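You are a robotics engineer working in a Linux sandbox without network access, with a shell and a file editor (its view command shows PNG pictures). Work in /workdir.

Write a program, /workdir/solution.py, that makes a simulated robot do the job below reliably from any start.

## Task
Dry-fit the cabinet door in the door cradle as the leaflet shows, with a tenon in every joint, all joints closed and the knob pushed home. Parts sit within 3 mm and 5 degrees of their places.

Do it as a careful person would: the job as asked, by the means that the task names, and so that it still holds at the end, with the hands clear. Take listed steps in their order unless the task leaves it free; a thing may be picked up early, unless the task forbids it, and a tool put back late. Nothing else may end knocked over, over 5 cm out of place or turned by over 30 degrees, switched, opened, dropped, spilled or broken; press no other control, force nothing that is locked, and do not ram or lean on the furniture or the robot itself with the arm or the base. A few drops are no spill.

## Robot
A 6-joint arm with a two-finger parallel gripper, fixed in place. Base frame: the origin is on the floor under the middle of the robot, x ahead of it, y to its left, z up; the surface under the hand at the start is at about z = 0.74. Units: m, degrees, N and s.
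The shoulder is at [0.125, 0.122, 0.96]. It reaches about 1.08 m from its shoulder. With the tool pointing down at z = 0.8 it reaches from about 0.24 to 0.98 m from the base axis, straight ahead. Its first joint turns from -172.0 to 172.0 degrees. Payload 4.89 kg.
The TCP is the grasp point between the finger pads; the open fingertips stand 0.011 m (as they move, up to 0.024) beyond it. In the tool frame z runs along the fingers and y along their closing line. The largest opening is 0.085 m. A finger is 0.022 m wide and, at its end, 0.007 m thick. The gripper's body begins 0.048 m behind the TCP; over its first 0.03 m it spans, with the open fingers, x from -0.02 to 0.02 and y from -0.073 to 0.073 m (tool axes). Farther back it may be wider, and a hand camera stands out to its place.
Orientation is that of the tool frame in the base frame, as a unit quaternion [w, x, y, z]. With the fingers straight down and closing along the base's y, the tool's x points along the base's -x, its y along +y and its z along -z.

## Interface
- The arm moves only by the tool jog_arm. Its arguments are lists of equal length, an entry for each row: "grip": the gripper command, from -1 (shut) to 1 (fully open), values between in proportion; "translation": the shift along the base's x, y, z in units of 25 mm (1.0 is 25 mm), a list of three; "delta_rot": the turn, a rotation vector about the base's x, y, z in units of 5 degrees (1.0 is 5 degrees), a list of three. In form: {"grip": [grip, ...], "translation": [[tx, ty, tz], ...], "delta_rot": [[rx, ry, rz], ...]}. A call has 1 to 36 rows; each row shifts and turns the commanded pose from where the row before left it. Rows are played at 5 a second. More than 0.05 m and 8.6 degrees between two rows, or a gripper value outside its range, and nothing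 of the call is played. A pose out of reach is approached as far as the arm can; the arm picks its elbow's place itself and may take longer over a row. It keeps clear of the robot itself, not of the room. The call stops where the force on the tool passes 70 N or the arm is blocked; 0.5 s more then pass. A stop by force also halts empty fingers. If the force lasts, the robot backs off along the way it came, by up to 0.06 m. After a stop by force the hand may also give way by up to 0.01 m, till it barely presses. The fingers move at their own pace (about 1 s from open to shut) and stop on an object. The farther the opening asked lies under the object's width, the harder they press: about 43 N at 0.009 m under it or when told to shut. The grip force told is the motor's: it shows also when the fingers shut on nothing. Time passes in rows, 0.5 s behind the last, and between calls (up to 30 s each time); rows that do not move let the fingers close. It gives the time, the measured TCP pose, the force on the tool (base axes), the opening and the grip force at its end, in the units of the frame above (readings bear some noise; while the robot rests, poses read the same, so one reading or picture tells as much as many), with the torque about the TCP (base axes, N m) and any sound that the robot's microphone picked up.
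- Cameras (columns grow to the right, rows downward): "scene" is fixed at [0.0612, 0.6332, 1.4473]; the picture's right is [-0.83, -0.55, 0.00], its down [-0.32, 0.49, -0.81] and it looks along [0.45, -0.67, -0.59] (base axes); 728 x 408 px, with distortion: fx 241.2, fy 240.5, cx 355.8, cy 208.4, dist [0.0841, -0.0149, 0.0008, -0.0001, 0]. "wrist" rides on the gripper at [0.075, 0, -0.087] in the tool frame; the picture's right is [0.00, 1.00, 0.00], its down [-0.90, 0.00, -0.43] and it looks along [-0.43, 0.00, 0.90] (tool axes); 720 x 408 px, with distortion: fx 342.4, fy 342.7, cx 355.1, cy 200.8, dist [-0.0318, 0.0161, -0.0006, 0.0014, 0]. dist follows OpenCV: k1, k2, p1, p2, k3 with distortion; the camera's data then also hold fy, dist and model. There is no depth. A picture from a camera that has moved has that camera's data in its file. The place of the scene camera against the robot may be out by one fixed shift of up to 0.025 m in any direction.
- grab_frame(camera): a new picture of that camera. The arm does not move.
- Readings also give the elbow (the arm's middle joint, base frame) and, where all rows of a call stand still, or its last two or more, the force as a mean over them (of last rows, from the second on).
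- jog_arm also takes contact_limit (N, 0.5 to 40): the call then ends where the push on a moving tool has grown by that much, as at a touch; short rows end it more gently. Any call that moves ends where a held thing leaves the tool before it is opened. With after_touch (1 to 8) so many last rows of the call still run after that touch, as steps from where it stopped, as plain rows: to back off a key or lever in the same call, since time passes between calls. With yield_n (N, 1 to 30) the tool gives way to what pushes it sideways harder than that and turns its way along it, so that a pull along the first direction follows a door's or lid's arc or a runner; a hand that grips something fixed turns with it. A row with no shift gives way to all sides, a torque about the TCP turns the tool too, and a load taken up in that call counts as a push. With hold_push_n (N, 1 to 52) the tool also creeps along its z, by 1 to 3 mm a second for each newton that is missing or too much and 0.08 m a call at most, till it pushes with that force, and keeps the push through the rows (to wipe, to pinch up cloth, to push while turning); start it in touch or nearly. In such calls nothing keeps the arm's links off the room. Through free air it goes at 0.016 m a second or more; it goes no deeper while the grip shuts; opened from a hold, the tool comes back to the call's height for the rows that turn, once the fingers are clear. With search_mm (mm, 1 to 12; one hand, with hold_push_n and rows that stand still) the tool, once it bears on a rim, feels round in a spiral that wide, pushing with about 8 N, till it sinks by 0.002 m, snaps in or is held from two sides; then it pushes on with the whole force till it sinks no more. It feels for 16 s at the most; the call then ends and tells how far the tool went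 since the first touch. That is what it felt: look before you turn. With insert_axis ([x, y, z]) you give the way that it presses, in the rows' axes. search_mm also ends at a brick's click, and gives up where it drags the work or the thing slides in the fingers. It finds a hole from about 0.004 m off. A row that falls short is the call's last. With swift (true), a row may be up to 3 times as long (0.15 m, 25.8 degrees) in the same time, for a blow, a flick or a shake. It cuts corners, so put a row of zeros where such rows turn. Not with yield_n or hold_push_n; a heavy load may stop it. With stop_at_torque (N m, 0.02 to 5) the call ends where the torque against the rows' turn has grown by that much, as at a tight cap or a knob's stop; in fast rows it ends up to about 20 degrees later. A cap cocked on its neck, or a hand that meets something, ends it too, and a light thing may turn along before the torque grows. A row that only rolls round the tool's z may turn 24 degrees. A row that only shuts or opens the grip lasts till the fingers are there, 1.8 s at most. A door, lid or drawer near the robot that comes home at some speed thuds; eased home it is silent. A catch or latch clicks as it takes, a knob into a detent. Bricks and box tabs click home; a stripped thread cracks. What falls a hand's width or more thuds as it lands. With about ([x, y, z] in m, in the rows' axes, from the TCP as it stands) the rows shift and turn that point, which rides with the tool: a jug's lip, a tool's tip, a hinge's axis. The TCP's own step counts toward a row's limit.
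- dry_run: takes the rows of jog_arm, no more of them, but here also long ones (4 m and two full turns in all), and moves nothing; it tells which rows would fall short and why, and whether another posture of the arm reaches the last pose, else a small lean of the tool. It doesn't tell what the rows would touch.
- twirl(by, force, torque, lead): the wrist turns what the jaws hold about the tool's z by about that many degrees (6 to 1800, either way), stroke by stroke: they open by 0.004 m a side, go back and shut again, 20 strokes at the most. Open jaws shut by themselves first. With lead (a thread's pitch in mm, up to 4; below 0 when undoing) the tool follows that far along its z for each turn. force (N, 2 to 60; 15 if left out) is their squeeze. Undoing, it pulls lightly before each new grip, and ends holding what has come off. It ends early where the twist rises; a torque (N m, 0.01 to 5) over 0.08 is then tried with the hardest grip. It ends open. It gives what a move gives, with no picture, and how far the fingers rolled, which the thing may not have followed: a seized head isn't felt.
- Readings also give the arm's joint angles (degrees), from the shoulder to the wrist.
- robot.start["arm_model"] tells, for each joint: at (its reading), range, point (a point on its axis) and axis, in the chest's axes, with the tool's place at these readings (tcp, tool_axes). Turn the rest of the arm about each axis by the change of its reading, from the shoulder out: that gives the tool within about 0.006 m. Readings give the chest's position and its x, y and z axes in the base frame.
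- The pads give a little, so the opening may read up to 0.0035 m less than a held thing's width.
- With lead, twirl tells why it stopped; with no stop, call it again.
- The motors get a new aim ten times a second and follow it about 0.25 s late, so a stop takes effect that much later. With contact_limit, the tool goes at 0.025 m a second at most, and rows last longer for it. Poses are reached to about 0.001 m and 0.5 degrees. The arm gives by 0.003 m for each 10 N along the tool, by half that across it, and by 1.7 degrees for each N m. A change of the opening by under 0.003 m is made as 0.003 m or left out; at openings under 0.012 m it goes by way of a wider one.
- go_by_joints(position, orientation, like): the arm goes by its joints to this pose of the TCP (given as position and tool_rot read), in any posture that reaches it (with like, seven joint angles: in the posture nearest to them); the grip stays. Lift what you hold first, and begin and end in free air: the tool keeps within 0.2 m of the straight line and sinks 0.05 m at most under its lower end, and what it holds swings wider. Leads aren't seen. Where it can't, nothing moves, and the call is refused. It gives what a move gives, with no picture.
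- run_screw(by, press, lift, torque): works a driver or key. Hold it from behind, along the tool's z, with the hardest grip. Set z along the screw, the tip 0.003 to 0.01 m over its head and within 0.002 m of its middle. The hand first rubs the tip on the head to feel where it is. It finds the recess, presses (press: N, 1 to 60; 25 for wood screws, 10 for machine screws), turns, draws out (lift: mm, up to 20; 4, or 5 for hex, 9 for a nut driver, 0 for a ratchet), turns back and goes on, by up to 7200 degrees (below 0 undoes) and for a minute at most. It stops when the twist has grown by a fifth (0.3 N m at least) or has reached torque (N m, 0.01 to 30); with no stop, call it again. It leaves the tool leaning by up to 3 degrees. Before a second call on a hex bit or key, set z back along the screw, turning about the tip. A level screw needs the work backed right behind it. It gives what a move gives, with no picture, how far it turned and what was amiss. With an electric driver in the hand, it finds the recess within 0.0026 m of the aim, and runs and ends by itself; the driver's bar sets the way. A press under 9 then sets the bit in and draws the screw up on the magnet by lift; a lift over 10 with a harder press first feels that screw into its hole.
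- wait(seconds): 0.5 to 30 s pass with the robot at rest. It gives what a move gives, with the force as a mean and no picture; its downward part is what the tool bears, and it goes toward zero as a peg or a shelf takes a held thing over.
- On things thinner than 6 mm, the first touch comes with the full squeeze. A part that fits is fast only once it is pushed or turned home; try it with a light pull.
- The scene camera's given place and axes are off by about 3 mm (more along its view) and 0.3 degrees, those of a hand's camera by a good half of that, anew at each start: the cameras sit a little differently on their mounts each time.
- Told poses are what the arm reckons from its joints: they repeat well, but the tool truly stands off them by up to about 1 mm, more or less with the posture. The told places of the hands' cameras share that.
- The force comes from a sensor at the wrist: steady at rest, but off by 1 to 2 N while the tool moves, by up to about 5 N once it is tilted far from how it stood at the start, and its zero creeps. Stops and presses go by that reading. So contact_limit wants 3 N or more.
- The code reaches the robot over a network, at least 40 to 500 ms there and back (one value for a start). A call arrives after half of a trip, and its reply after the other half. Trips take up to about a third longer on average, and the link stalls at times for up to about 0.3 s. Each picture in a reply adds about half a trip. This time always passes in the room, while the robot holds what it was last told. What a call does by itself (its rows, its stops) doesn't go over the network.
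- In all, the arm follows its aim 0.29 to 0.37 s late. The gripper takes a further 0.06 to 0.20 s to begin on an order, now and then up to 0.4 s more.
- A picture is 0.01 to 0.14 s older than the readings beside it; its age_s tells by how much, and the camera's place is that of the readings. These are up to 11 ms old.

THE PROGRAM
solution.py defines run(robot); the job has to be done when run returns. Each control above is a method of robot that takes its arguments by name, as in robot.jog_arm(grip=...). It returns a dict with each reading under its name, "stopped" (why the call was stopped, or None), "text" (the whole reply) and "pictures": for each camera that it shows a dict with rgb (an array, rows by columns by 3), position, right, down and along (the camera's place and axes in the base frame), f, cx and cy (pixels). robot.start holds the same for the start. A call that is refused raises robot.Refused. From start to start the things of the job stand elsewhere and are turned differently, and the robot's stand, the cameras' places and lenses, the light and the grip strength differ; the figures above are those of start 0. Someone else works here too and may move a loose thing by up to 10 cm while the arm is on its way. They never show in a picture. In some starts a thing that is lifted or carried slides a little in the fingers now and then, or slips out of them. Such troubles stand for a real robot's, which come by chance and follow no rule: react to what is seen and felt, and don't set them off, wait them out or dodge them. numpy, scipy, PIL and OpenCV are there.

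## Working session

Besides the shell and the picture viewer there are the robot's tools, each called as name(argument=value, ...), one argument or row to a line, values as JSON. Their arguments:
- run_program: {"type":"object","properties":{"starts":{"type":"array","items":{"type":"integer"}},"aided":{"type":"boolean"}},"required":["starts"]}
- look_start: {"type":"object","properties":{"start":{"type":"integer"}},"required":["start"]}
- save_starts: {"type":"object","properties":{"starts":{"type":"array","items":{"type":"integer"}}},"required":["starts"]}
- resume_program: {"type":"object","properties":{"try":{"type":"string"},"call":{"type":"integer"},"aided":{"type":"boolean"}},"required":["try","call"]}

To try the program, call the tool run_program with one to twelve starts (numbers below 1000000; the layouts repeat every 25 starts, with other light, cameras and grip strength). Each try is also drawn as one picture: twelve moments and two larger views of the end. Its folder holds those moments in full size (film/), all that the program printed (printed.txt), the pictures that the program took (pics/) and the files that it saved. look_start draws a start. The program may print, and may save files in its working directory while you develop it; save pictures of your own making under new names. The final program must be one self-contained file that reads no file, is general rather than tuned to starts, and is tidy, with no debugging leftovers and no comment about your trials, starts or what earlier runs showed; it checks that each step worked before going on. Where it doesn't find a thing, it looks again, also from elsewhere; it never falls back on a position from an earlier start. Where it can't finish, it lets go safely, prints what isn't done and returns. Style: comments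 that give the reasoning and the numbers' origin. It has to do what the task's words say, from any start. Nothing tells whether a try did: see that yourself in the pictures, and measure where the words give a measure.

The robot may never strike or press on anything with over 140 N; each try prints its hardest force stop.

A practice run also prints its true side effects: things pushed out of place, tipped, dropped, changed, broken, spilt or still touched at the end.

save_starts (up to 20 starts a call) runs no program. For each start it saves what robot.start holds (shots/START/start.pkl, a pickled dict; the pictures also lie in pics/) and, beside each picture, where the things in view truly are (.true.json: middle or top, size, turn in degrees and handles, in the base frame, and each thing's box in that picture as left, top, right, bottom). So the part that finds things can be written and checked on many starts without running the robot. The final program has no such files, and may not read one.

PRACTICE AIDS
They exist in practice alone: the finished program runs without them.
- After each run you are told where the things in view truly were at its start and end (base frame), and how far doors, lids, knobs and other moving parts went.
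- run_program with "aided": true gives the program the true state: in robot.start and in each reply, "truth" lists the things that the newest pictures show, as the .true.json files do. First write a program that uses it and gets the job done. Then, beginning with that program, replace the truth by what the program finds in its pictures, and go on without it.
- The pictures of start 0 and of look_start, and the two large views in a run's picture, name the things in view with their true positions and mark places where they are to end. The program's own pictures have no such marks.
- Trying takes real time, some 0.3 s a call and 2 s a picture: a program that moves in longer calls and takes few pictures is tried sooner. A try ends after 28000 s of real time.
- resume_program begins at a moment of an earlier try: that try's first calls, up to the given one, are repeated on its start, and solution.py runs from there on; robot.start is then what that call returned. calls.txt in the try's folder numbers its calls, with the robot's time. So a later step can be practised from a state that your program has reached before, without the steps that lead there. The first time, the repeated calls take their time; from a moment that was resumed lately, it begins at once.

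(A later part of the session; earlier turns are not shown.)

View /workdir/pics/m1.png

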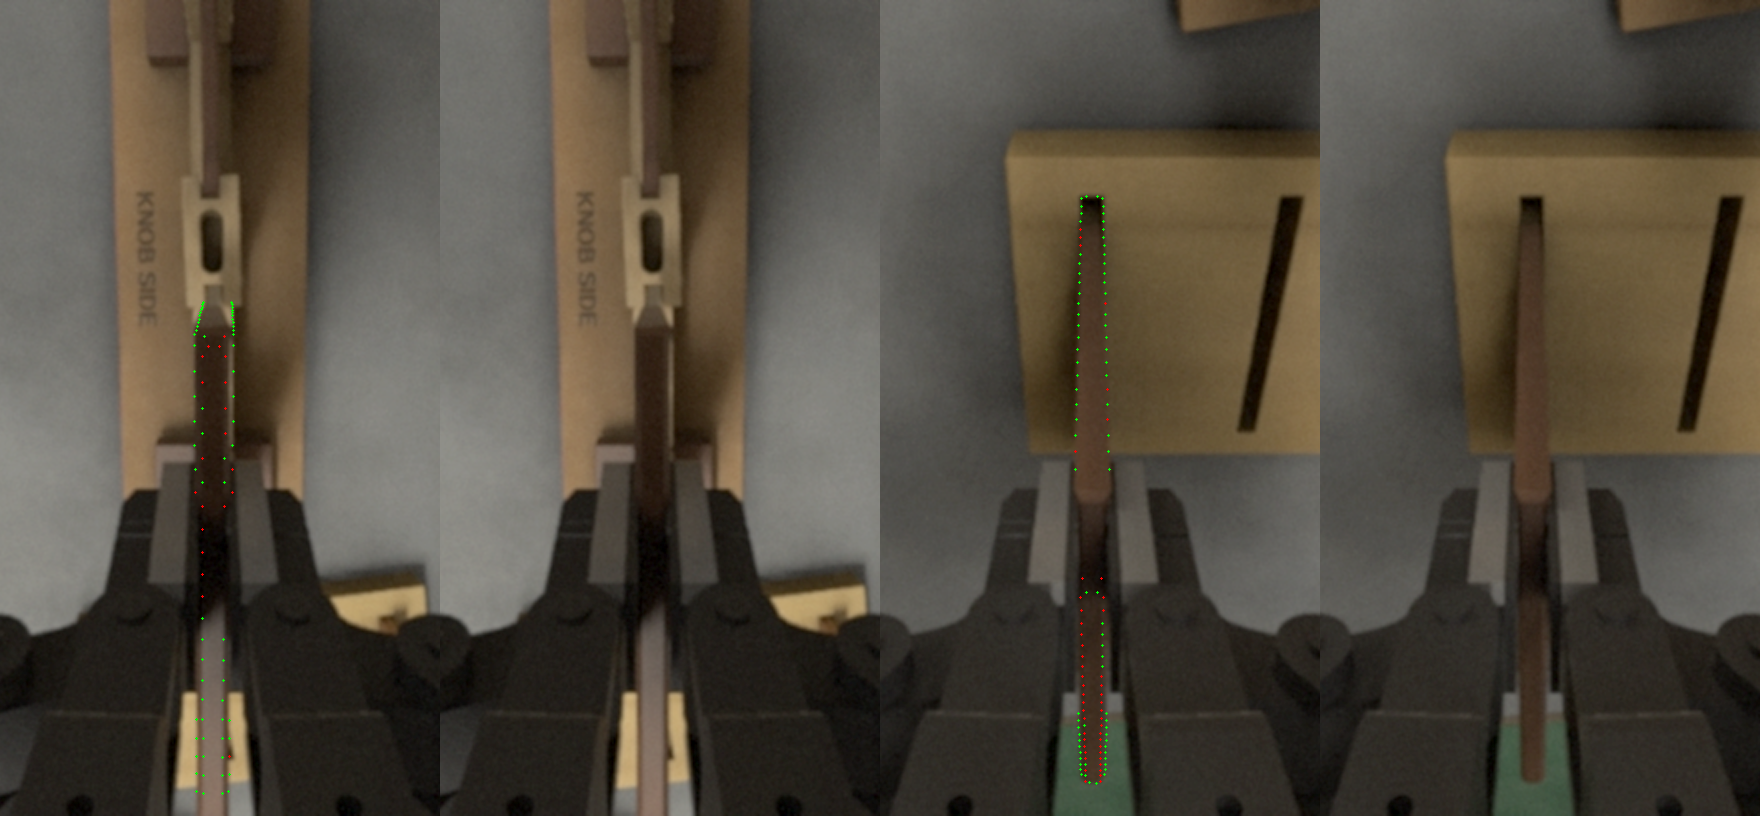

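```bash
cd /workdir; awk '$1>=1230 && $1<=1443' runs/052_start82/log.txt | grep -v -E "hunt|make_out|probe" | cut -c1-100 | head -42; awk '$1>=1618' runs/052_start82/log.txt | cut -c1-100; grep -h " check " runs/04[28]*/log.txt runs/052*/log.txt | awk '{print $3}' | sort | head -12 | tr '\n' ' '
```

```text
1238 down -0.24 [-1.10 -0.10 1.10] True
1252 check 0.85 [-0.08 0.16 -0.07] [0.18 0.04 -0.02]
1252 plan knob 6.46 [-70.00 -23.00 27.60 -17.35]
1265 bore at door 0.14
1283 grip 27.70 27.60 [0.99 -0.17 0.09]
1289 hold 0.72 0.74 [-0.10 0.10 0.53] [0.03 -0.11 -0.06]
1298 peg [0.14 2.83 -0.52] rocked 3.49 depth -0.65 [-0.41 -0.00 0.26] 0.95
1301 peg [-0.46 3.13 -0.62] rocked 3.82 depth -0.69 [-0.72 0.00 0.67] 0.95
1304 peg [0.54 2.93 -0.52] rocked 3.39 depth -0.46 [-1.00 0.00 0.19] 0.94
1307 peg [0.04 2.53 -0.32] rocked 3.00 depth -0.47 [-0.47 0.00 0.49] 0.90
1310 peg [-0.16 2.63 -1.32] rocked 3.15 depth -0.52 [-1.25 0.00 0.14] 0.90
1313 peg [-1.16 3.03 -1.22] rocked 3.55 depth -0.52 [-0.55 0.00 0.39] 0.92
1316 peg [-0.76 3.33 -1.42] rocked 3.77 depth -0.44 [-1.25 -0.00 0.26] 0.96
1319 peg [-1.26 2.83 -1.32] rocked 3.36 depth -0.53 [-1.07 0.00 0.12] 0.89
1322 peg [-1.56 2.73 -1.42] rocked 3.25 depth -0.51 [-1.21 -0.00 0.49] 0.88
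1325 peg [-2.46 2.33 -1.12] rocked 2.80 depth -0.46 [-1.01 -0.00 0.41] 0.90
1328 peg [-2.56 2.93 -0.52] rocked 3.32 depth -0.39 [-0.94 0.00 -0.07] 0.92
1331 peg [-3.56 2.44 -1.52] rocked 2.91 depth -0.47 [-0.98 0.00 1.19] 0.88
1334 peg [-3.96 2.94 -1.32] rocked 3.42 depth -0.48 [-1.05 0.00 0.16] 0.92
1337 peg [-4.16 2.94 -1.32] rocked 3.43 depth -0.49 [-1.26 -0.00 -0.25] 0.89
1340 peg [-4.96 2.54 -1.22] rocked 2.97 depth -0.44 [-0.88 -0.00 -0.37] 0.89
1343 peg [-5.16 3.04 -1.22] rocked 3.52 depth -0.49 [-0.58 -0.00 0.09] 0.88
1346 peg [-3.66 2.94 -2.02] rocked 3.39 depth -0.46 [-0.24 0.00 -0.01] 0.91
1349 peg [-4.66 2.54 -1.12] rocked 2.97 depth -0.44 [-0.63 0.00 0.71] 0.90
1352 peg [-3.96 2.44 -1.12] rocked 2.92 depth -0.49 [-0.47 -0.00 0.15] 0.87
1355 peg [-4.96 2.94 -0.92] rocked 3.46 depth -0.53 [-0.50 -0.00 -0.54] 0.91
1358 peg [-5.06 2.83 -0.12] rocked 3.24 depth -0.41 [-0.89 -0.00 -0.18] 0.88
1361 peg [-5.56 3.04 -2.22] rocked 3.38 depth -0.34 [-0.72 -0.00 -0.00] 0.91
1364 peg [-5.56 3.14 -2.22] rocked 3.53 depth -0.39 [-1.20 -0.00 -0.11] 0.92
1367 peg [-6.46 2.84 -2.03] rocked 3.29 depth -0.45 [-1.56 -0.00 0.80] 0.89
1370 peg [-7.26 3.24 -1.23] rocked 3.71 depth -0.48 [-0.82 -0.00 -0.08] 0.92
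1373 peg [-7.06 3.14 -2.13] rocked 3.61 depth -0.47 [-1.11 0.00 0.14] 0.93
1376 peg [-7.76 2.54 -2.23] rocked 2.96 depth -0.43 [-1.35 -0.00 -0.51] 0.88
1379 peg [-8.06 2.44 -2.33] rocked 2.86 depth -0.42 [-0.61 0.00 0.17] 0.88
1382 peg [-8.66 3.04 -2.23] rocked 3.47 depth -0.44 [-0.96 -0.00 -0.12] 0.93
1385 peg [-8.16 3.04 -3.53] rocked 3.48 depth -0.44 [-0.49 -0.00 0.27] 0.93
1388 peg [-8.06 3.14 -2.43] rocked 3.52 depth -0.38 [-0.79 0.00 -0.66] 0.90
1391 peg [-8.16 2.84 -2.63] rocked 3.21 depth -0.38 [-1.50 -0.00 0.22] 0.88
1394 peg [-8.86 2.84 -2.43] rocked 3.28 depth -0.45 [-0.78 -0.00 0.41] 0.92
1397 peg [-9.06 2.64 -2.53] rocked 3.08 depth -0.44 [-0.22 0.00 0.13] 0.89
1400 peg [-9.06 2.94 -3.63] rocked 3.41 depth -0.47 [-0.52 0.00 0.39] 0.88
1403 peg [-7.56 2.74 -2.63] rocked 3.13 depth -0.39 [-0.74 0.00 0.15] 0.87
1618 hunt 2.02
1618 make_out [151.34 -29.38 -16.37 -40.88 -53.14 -46.96 -47.16 -9.36 180.22 -5.60 -34.64 -26.26 -42
1618 found knob [549.09 -101.29 750.71] [-0.95 0.00 0.31] 0.74
1618 plan knob 5.56 [-70.00 -23.00 27.60 -17.35]
1634 bore at door 0.18
1648 grip 27.70 27.60 [0.11 -0.12 -0.15]
1654 hold 0.72 0.73 [-0.02 0.51 0.27] [-0.02 -0.06 0.06]
1662 peg [-0.15 2.56 0.75] rocked 1.42 depth 1.14 [0.75 0.00 0.12] 0.97
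1665 peg [0.05 4.36 0.76] rocked 3.49 depth 0.87 [-0.17 0.00 0.73] 0.94
1668 peg [-0.85 4.66 -0.24] rocked 5.20 depth -0.53 [0.81 0.00 1.19] 0.97
1671 peg [-0.55 3.46 0.96] rocked 2.76 depth 0.70 [-0.30 0.00 0.32] 0.90
1674 peg [-0.65 3.06 0.35] rocked 0.97 depth 2.09 [1.38 -0.00 2.38] 0.97
1677 peg [-0.45 5.16 0.66] rocked 2.84 depth 2.33 [-0.80 0.00 0.94] 0.97
1680 peg [-0.85 5.56 0.46] rocked -0.27 depth 5.83 [0.03 0.00 0.30] 0.97
1683 peg [-0.55 9.26 0.56] rocked -0.05 depth 9.31 [-0.07 0.00 0.65] 0.96
1696 pinch 45.70 [0.57 -0.21 3.05]
1704 check 0.78 [-1.26 0.58 0.34] [0.47 -0.07 -0.01]
1716 check 0.86 [-0.97 0.85 0.21] [0.10 0.02 -0.12]
0.36 0.44 0.53 0.61 0.62 0.62 0.67 0.68 0.69 0.69 0.70 0.71 
```

```bash
cd /workdir && wc -l src/*.py && cat src/f_hand.py
```

```text
   134 src/a_geometry.py
   246 src/b_shapes.py
   301 src/c_vision.py
   261 src/d_search.py
   149 src/e_arm.py
   433 src/f_hand.py
   827 src/g_job.py
    89 src/z_debug.py
  2440 total
# ---------------------------------------------------------------------------------------------
# Handling: getting about without touching, and taking, carrying and letting go of parts
# ---------------------------------------------------------------------------------------------

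OVER_LOOSE_PARTS = TABLE + 155  # a panel in the stand, the tallest of them, ends 132 mm up
ROOMY = 25.0                    # the gap kept on the way, where there is that much room
SEEN = 0.42                     # a thing that is there agrees by 0.55 to 0.9, others by under 0.35
BORE_SEEN = 0.06                # a bore differs from the wood by 0.1 to 0.7, mere grain by under 0.04


class Blocked(Failed):
    """The arm does not get to a pose."""


class Lost(Failed):
    """A part is not where it was last seen."""

    def __init__(self, part):
        super().__init__(f"the {part.shape.name} is not where it was seen")
        self.part = part


class Grasp:
    """A way to hold a part: the tool's pose in the part's frame, and the width between the pads."""

    def __init__(self, tool, width, pads, back, cost, for_fitting, play=10):
        self.tool, self.width, self.cost = tool, width, cost
        self.pads = pads                # the middle of their hold, in the tool frame
        self.back = shift(z=-back)      # the step along its axis that takes the tool clear of the part
        self.for_fitting = for_fitting  # whether the part can go into the door held like this
        self.opening = min(WIDEST, width + 2 * play)  # with which the fingers come and go
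        self.start = tool               # where the tool comes to the resting part ...
        self.raised = UPRIGHT           # ... and how it moves that part before the fingers shut

    def levering(self, top, sense, bite):
        """This hold for a panel that lies flat, and so is wider than the fingers open: they come
        aslant over an edge that overhangs, and the lower one tips the panel up about its far edge.
        That loses some 13 mm of the bite, so a deep one is worth more here."""
        tipped = turn(*sense * 38 * np.cross(top, Y))
        grasp = Grasp(self.tool, self.width, self.pads, 8 - self.back[2, 3], self.cost + 50 / (bite - 13),
                      self.for_fitting, 11 + bite / 4.5)
        grasp.start = about(apply(self.tool, self.pads), tipped) @ self.tool
        grasp.raised = about(-top * PANEL.half, tipped)
        return grasp

    def boxes(self):
        """The open hand, and the pads as they stand when shut, which is a little farther out."""
        return np.concatenate([hand_boxes(self.opening), finger_boxes(self.width)[[0, 5]]])


def knob_grasps():
    """By the rim of its head.  For fitting, the tool leans to the camera's side so that the peg
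    stays in view.  When the knob stands on its head, only a corner of the pads gets at the rim;
    in a tight place it is taken by the peg."""
    head, peg = (KNOB_HEAD, 27.6), (-16 * Z, 9.1)
    holds = [(*head, pitch, 0, past) for pitch in (*range(20, 181, 10), -50, -70, -90) for past in (8, 5)]
    holds += [(*head, 130, 7, 4), (*head, -130, -7, 4), (*peg, 180, 0, 7), (*peg, 160, 0, 4), (*peg, -160, 0, 4)]
    return [Grasp(turned @ shift(*middle) @ turn(y=-pitch) @ DOWN @ shift(aside, 0, past - fingertip(width)), width,
                  np.array([-aside, 0, fingertip(width) - past]), past + 18, (8 - past) / 3 + (pitch == 20), 0 < pitch < 75)
            for middle, width, pitch, aside, past in holds for turned in KNOB.symmetries]


@functools.cache
def grasps(shape):
    """The ways to hold a part.  The pads lie flat on two faces and come over a third, the top;
    the tool may lean about their closing line.  `bite` is how far under the top they reach."""
    if shape is KNOB:
        return knob_grasps()
    options = []
    for closing, top in itertools.product((X, -X, Y, -Y, Z, -Z), repeat=2):
        frame = np.eye(4)
        frame[:3, :3] = np.c_[np.cross(closing, top), closing, top]
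        length, width, height = 2 * abs(frame[:3, :3].T @ shape.half)
        if closing @ top or width > WIDEST - 12:
            continue
        # The whole pad is to bear where it can; a tenon stands out of its joint by only 19.5 mm.
        full = min(height - 1, 17 if shape is TENON else 36 if height < 50 else 45)
        offsets = (35, 70) if length > 200 else (length / 2 - 12,) if length > 36 else ()
        cells = np.mgrid[-10.5:11, 0:1, -35.5:0].reshape(3, -1).T + fingertip(width) * Z
        for bite, pitch in itertools.product((full, 0.7 * full, 0.45 * full), np.arange(-52.5, 53, 7.5)):
            leaning = turn(y=pitch) @ DOWN
            pad = apply(leaning, cells)
            rise = height / 2 - bite + 0.5 - pad[:, 2].min()
            under = pad[:, 2] + rise < height / 2
            for offset in (0, *offsets, *np.negative(offsets)):
                aside = offset - pad[under, 0].mean()
                touching = under & (abs(pad[:, 0] + aside) < length / 2)
                if touching.sum() > 45:  # square mm
                    cost = abs(offset) / 25 + 300 / touching.sum() + 2 * (1 - bite / full) + 2 * (closing[1] == 0)
                    options += [Grasp(frame @ shift(aside, 0, rise) @ leaning, width, cells[touching].mean(0),
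                                      bite / np.cos(np.radians(pitch)) + 6, cost + extra, closing[1] and top[2], play)
                                for play, extra in ((10, 0), (3.5, 4))]
                    if shape is PANEL:
                        options += [options[-2].levering(top, sense, bite) for sense in (-1, 1)]
    return options


class Hand:
    """The arm among the things: it knows where they are and what it holds."""

    def __init__(self, robot):
        self.arm = Arm(robot)
        self.things = []
        self.room = np.array([TABLE_TOP])  # and the wall, once the cradle shows where that is
        self.held = None
        self.grasp = None
        self.in_tool = None  # the held part's pose in the tool frame
        self.source = None   # its pose where it was taken

    # ----- Getting about

    def obstacles(self, without=()):
        return np.concatenate([self.room, boxes_of(self.things, [self.held, *without])])

    def load(self):
        """The boxes that move with the tool."""
        boxes = hand_boxes(round(max(self.arm.opening, self.arm.asked)))
        return np.concatenate([boxes, self.in_tool @ self.held.shape.boxes]) if self.held else boxes

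    @staticmethod
    def gap(tools, load, obstacles):
        """The least gap over these poses of the tool; -inf if the arm cannot take one of them."""
        postures = [Posture(tool) for tool in tools]
        if not all(posture.possible for posture in postures):
            return -np.inf
        boxes = [tool @ load for tool in tools] + [posture.boxes() for posture in postures]
        return clearance(np.concatenate(boxes), obstacles)

    def routes(self, start, goal, load):
        """Lists of corners from start to goal, the lowest first.  Long ways lead over the height
        of all loose parts, since one of them may have been moved since it was seen."""
        if norm(goal[:2, 3] - start[:2, 3]) < 130 and norm(rotation_between(start, goal)) < 25:
            yield [goal]
        hang = max(end[2, 3] - corners(end @ load)[:, 2].min() for end in (start, goal))
        for height in OVER_LOOSE_PARTS + hang + np.arange(0, 240, 30):
            raised = [shift(z=max(0, height - end[2, 3])) @ end for end in (start, goal)]
            over = [within_reach(end) for end in raised]
            yield [*over, goal]
            inner = [shift(*unit((SHOULDER - end[:3, 3]) * (1, 1, 0)) * 90) @ end for end in over]
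            yield [over[0], *inner, over[1], goal]
            # A hand that leans can often rise straight only if it rights itself on the way.
            yield [*(within_reach(nudged(end, np.r_[0, 0, 0, righting(-end[:3, 2])])) for end in raised), goal]

    def travel(self, goal):
        """Go to a pose of the tool by the first route that is no tighter than its own two ends."""
        start, load, obstacles = self.arm.tool, self.load(), self.obstacles()
        at_ends = np.maximum(0, [self.gap([end], load, obstacles) for end in (start, goal)]) - 1
        best, best_lack = None, np.inf
        for route in self.routes(start, goal, load):
            legs = [sweep(a, b) for a, b in zip([start, *route], route)
                    if norm(a[:3, 3] - b[:3, 3]) + norm(rotation_between(a, b)) > 0.01]
            path = [start, *itertools.chain(*legs)]
            path = [between(a, b, share) for a, b in zip(path, path[1:]) for share in (0.5, 1)]
            lack = 0
            for tool in path:
                # Away from either end the gap should open up, and it must do so a little.
                away = norm(tool[:3, 3] - [start[:3, 3], goal[:3, 3]], axis=1)
                wanted, needed = min(ROOMY, *at_ends + away / 8), min(3, *at_ends + away / 40)
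                gap = self.gap([tool], load, obstacles)
                lack = max(lack, np.inf if gap < needed else wanted - gap)
                if lack >= best_lack:
                    break
            if lack < best_lack:
                best, best_lack = legs, lack
            if best_lack == 0:
                break
        if best is None:
            raise Blocked("there is no clear way for the arm")
        for leg in best:
            if not self.arm.follow(leg):
                raise Blocked(f"the arm was stopped on its way ({self.arm.reading['stopped']})")

    def open_to(self, opening):
        """Set the empty fingers, after rising till nothing stands between or beside them."""
        tool, obstacles = self.arm.tool, self.obstacles()
        if abs(opening - self.arm.opening) > 2:
            swept = np.concatenate([hand_boxes(round(width)) for width in np.linspace(self.arm.opening, opening, 5)])
            if rise := next((z for z in range(0, 200, 10) if clearance(shift(z=z) @ tool @ swept, obstacles) > 4), 0):
                self.travel(within_reach(shift(z=rise) @ tool))
        self.arm.grip(opening)

    def settle(self, goal, points, tolerance):
        """Correct the tool till these points (tool frame) are where the goal pose has them.

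        The arm lands some 0.4 mm off, differently for every aim; so it takes part of the error
        at a time, and stops at the first landing that is good enough.
        """
        self.arm.follow([goal])
        for attempt in range(7):
            errors = apply(goal, points) - apply(self.arm.tool, points)
            if norm(errors * (1, 1, 0.5), axis=1).max() < tolerance * (1 + attempt / 6):
                break
            twist = rotation_between(self.arm.tool, goal)
            twist *= 0.7 * (norm(twist) > 0.12)  # less than that is the reading's rounding
            lever = apply(self.arm.tool, points).mean(0) - self.arm.tool[:3, 3]
            self.arm.play([np.r_[0.7 * errors.mean(0) - np.cross(np.radians(twist), lever), twist]])

    # ----- Looking

    def look(self):
        view = self.arm.look()
        if self.held:
            self.held.pose = view.tool @ self.in_tool
            view.held, view.held_boxes = self.held, grown(self.held.boxes, 1)
        return view

    @staticmethod
    def viewpoint(spot, attitude, height, aside, inset):
        """The tool, turned as `attitude`, with its camera `height` over a spot and as nearly above
        it as leaves the spot in the picture's upper half, `inset` degrees or more from the rim."""
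        lean = np.degrees(np.arctan2(attitude[2, 0], -attitude[2, 2]))
        angle = np.radians(np.clip(lean + 4, inset - 5, 26))  # the rim is 5 degrees off the tool's axis
        ray = attitude[:3, :3] @ (-np.sin(angle), 0, np.cos(angle))
        tool = attitude.copy()
        tool[:3, 3] = spot + ray * height / ray[2] + attitude[:3, :3] @ (aside * Y - CAMERA[:3, 3])
        return within_reach(tool)

    def look_at(self, spots, attitude, height, asides=(-35, 35), inset=12):
        """Views of each spot from two sides, each from as low as leaves the hand in free air."""
        views = []
        for spot in spots:
            asides = asides[::-1]
            for aside in asides:
                tools = (self.viewpoint(spot, attitude, height + rise, aside, inset) for rise in range(0, 180, 20))
                tool = next((tool for tool in tools if self.gap([tool], self.load(), self.obstacles()) > 14), None)
                if tool is not None:
                    with contextlib.suppress(Blocked):
                        self.travel(tool)
                        views.append(self.look())
        return views

    def look_at_part(self, part, attitude, height):
        """Views of a part's top; a stile tells where it is lengthwise only at its ends."""
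        rise = min(corners(part.boxes)[:, 2].max() - part.place[2], 62)
        ends = (-135, 135) if part.shape.half[0] > 100 else (0,)
        views = self.look_at([apply(part.pose, x * X) + rise * Z for x in ends], attitude, height)
        return views or [self.look()]

    def is_gone(self, thing, views):
        """Whether these views should show a movable thing and do not.  One that has shifted
        by just a few mm is followed."""
        others, trial = [t for t in self.things if t is not thing], Thing(thing.shape, thing.pose)
        if thing.fixed or len(scores := support(trial, views, others)[0]) < 60:
            return False
        seen = fit(trial, views, others, resting_spread(trial, 1.5))
        if seen > max(SEEN, scores.mean() + 0.15) and abs(corners(trial.boxes - thing.boxes)).max() > 2.5:
            note("shifted", thing.shape.name, trial.place - thing.place, scores.mean(), seen)
            thing.pose = trial.pose
        return seen < SEEN - 0.1

    # ----- Taking and letting go

    def rate(self, grasp, tool, approach, obstacles):
        """The cost of a grasp with the tool at this pose, which the part comes to or leaves by `approach`."""
        tools = [tool, tool @ grasp.back, shift(*approach) @ tool]
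        gap = self.gap(tools, grasp.boxes, obstacles)
        if gap < 0.7:
            return np.inf
        return max(0, 12 - gap) / 2.5 + 4 * abs(tool[2, 1]) + max(Posture(tool).strain for tool in tools)

    def rate_taking(self, grasp, shape, pose, obstacles):
        start, raised = pose @ grasp.start, pose @ grasp.raised
        if clearance(grasp.start @ hand_boxes(grasp.opening), shape.boxes) < 2.5:
            return np.inf
        return self.rate(grasp, start, (raised @ grasp.tool - start)[:3, 3] + 20 * Z, obstacles)

    def plan(self, part, goals, approach, for_fitting, start=None):
        """The cheapest (cost, grasp, goal) to take a part, where it is or at the pose `start`, and
        to bring it to one of the goal poses."""
        def leaning(tools, poses):
            leans = np.degrees(np.arccos(np.clip(-np.array(tools)[:, :3, 2] @ np.array(poses)[:, 2, :3].T, -1, 1)))
            return np.where(leans < 68, (leans / 35) ** 2, np.inf)

        start, obstacles = part.pose if start is None else start, self.obstacles([part])
        lies_flat = abs(start[2, 1]) > 0.85
        options = [grasp for grasp in grasps(part.shape)
                   if (grasp.for_fitting or not for_fitting) and (lies_flat or grasp.raised is UPRIGHT)]
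        least = (np.array([[grasp.cost] for grasp in options]) + leaning([grasp.start for grasp in options], [start])
                 + leaning([grasp.tool for grasp in options], goals))
        best, taking = (np.inf, None, None), {}
        for i, j in zip(*np.unravel_index(least.argsort(axis=None), least.shape)):
            if least[i, j] >= best[0]:
                break
            grasp, tool = options[i], goals[j] @ options[i].tool
            if i not in taking:
                taking[i] = self.rate_taking(grasp, part.shape, start, obstacles)
            if least[i, j] + taking[i] < best[0]:
                swing = abs(Posture(tool).roll - Posture(start @ grasp.start).roll)
                cost = least[i, j] + taking[i] + self.rate(grasp, tool, approach, obstacles) + swing / 200
                if cost < best[0]:
                    best = cost, grasp, goals[j]
        return best

    def take(self, part, grasp):
        """Look at the part once more from close by, take it and lift it clear."""
        arm = self.arm
        self.open_to(grasp.opening)
        views = self.look_at_part(part, part.pose @ grasp.start, 150)
        fit(part, views, self.things, resting_spread(part, 2))
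        if likelihood(part, views, self.things) < SEEN - 0.05:
            raise Lost(part)
        for neighbour in self.things:
            if self.is_gone(neighbour, views):
                raise Lost(neighbour)
        self.travel(within_reach(part.pose @ grasp.start @ grasp.back @ shift(z=-10)))
        views.append(self.look())
        fit(part, views, self.things, resting_spread(part, 0.4), search=False)
        if agreement(part, views[-1:], self.things) < SEEN - 0.1:
            raise Lost(part)

        tool = part.pose @ grasp.start
        self.settle(tool @ grasp.back, [grasp.pads], 0.6)
        hovering = arm.tool[:3, 3]
        reached = arm.move_by(tool[:3, 3] - hovering, pace=4, contact_limit=6)
        reached = reached or norm(arm.tool[:3, 3] - tool[:3, 3]) < 2
        if reached and grasp.raised is not UPRIGHT:
            part.pose = part.pose @ grasp.raised
            tool = part.pose @ grasp.tool
            reached = arm.move_by(tool[:3, 3] - arm.tool[:3, 3], pace=3, contact_limit=6)
            hovering = (tool @ grasp.back)[:3, 3]
        before = arm.tool
        if reached:
            arm.grip(0)
        note("grip", arm.opening, grasp.width, before[:3, 3] - tool[:3, 3])
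        if abs(arm.opening - grasp.width) > 2.5:
            arm.grip(grasp.opening)
            arm.move_by(hovering - arm.tool[:3, 3])
            raise Lost(part)
        arm.holding = arm.opening

        # The pads bring the part into their middle and square to them; they leave the rest as it was.
        error = inv(before) @ tool
        pitch = rotation_between(UPRIGHT, error)[1]
        self.in_tool = shift(error[0, 3], 0, error[2, 3]) @ turn(y=pitch) @ inv(grasp.tool)
        self.held, self.grasp, self.source = part, grasp, before @ self.in_tool
        others = self.obstacles()
        lift = next((z for z in range(22, 150, 10) if clearance(shift(z=z) @ part.boxes, others) > 1), 22)
        arm.move_by(lift * Z, pace=8)

    def check_hold(self):
        """Measure the part in the fingers, where it may have slid and turned; tell how far it slid."""
        part, view = self.held, self.look()
        expected, pads = part.pose, apply(view.tool, self.grasp.pads)
        # Held by its ridged narrow sides, a tenon can roll between the pads.
        roll = 8 if part.shape is TENON and self.grasp.width > 20 else 0.2

        def trial(drop, shifts, pitch, sway):
            part.pose = shift(z=-drop) @ expected
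            spread = freedom(view.tool, shifts, (max(roll, sway), pitch, roll), pads - part.place)
            return fit(part, [view], self.things, spread), part.pose

        score, pose = trial(0, (0.5, 0.4, 0.5), 0.3, 0)
        # A panel that has slid out to the very fingertips can sway between them.
        depth = -int(self.grasp.back[2, 3])
        slid = max((trial(drop, (1.5, 0.4, 2), 2.5, 3 * (part.shape is PANEL and depth - drop < 28))
                    for drop in range(-4, depth + 5, 4)), key=lambda result: result[0])
        part.pose = slid[1] if slid[0] > max(score + 0.08, SEEN) else pose
        note("hold", score, slid[0], (inv(view.tool) @ part.pose - self.in_tool)[:3, 3], rotation_between(self.in_tool, inv(view.tool) @ part.pose))
        self.in_tool = inv(view.tool) @ part.pose
        return norm(part.place - expected[:3, 3])

    def glide(self, tool):
        """Go gently to this pose of the tool; tell whether nothing was touched on the way."""
        start = self.arm.tool
        return self.arm.follow([between(start, tool, share) for share in np.linspace(0.1, 1, 10)], contact_limit=5)

    def lower(self, tool):
        """Bring the held part down to this pose of the tool, or back up if it touches on the way."""
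        height = self.arm.tool[2, 3]
        if self.glide(tool):
            return True
        self.arm.move_by((height - self.arm.tool[2, 3]) * Z, pace=8)
        return False

    def feel_down(self, steps, limit):
        """Go down step by step; tell whether the part came to bear with over `limit` N."""
        arm = self.arm
        arm.move_by(0 * Z, rest=5)
        free = arm.force
        for step in steps:
            arm.move_by(-step * Z, pace=2, rest=5)
            note("probe", arm.tool[:3, 3], arm.force - free)
            if (arm.force - free)[2] > limit:
                return True
        return False

    def put_down(self, pose):
        """Set the held part down at this pose, gently enough that it does not turn in the fingers.
        Where it bears much too early, as on the rim of a slot, it is lifted and aimed a little aside."""
        for aside in (0, 1.5, -1.5, 3, -3, 0):
            self.travel(shift(z=40) @ pose @ inv(self.in_tool))
            self.check_hold()
            tool = shift(*aside * pose[:2, 1], 3) @ pose @ inv(self.in_tool)
            afloat = self.glide(tool)
            if self.arm.tool[2, 3] < tool[2, 3] + 8:
                break
        if afloat and not self.feel_down([1.5] + [0.8] * 20, 1.5 + 2 * (self.held.shape.half.max() > 100)):
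            raise Failed(f"nothing was felt under the {self.held.shape.name}")
        self.let_go()

    def drag(self, tool, path):
        """Slide a lying part along level steps under the shut fingers, which start at `tool`.
        The pads grip wood (0.7) better than the bench does (0.5); 5 N make the part's weight count little."""
        arm = self.arm
        self.open_to(0)
        self.travel(shift(z=25) @ tool)
        arm.move_by(-35 * Z, pace=2, contact_limit=3)
        arm.play([np.zeros(6)] * 8 + [np.r_[step / 4, 0, 0, 0] for step in path for _ in range(4)],
                 hold_push_n=5, insert_axis=[0, 0, -1])
        arm.move_by(40 * Z, pace=8)

    def shove(self, tool, offset):
        """Come down to this pose with shut fingers and push gently along a level line."""
        arm = self.arm
        self.open_to(0)
        self.travel(shift(z=60) @ tool)
        if arm.move_by(-60 * Z, pace=5, contact_limit=4):
            arm.move_by(offset, pace=5, contact_limit=8)
            arm.move_by(-10 * unit(offset))
        arm.move_by(60 * Z, pace=8)

    def drop_load(self):
        """Note that the part is out of the hand, at about the pose that it last had there."""
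        part, self.held = self.held, None
        part.pose = self.arm.tool @ self.in_tool
        return part

    def let_go(self):
        part = self.drop_load()
        self.arm.grip(self.grasp.opening)
        self.arm.move_by(self.arm.tool[:3, :3] @ self.grasp.back[:3, 3], pace=8)
        return part
```

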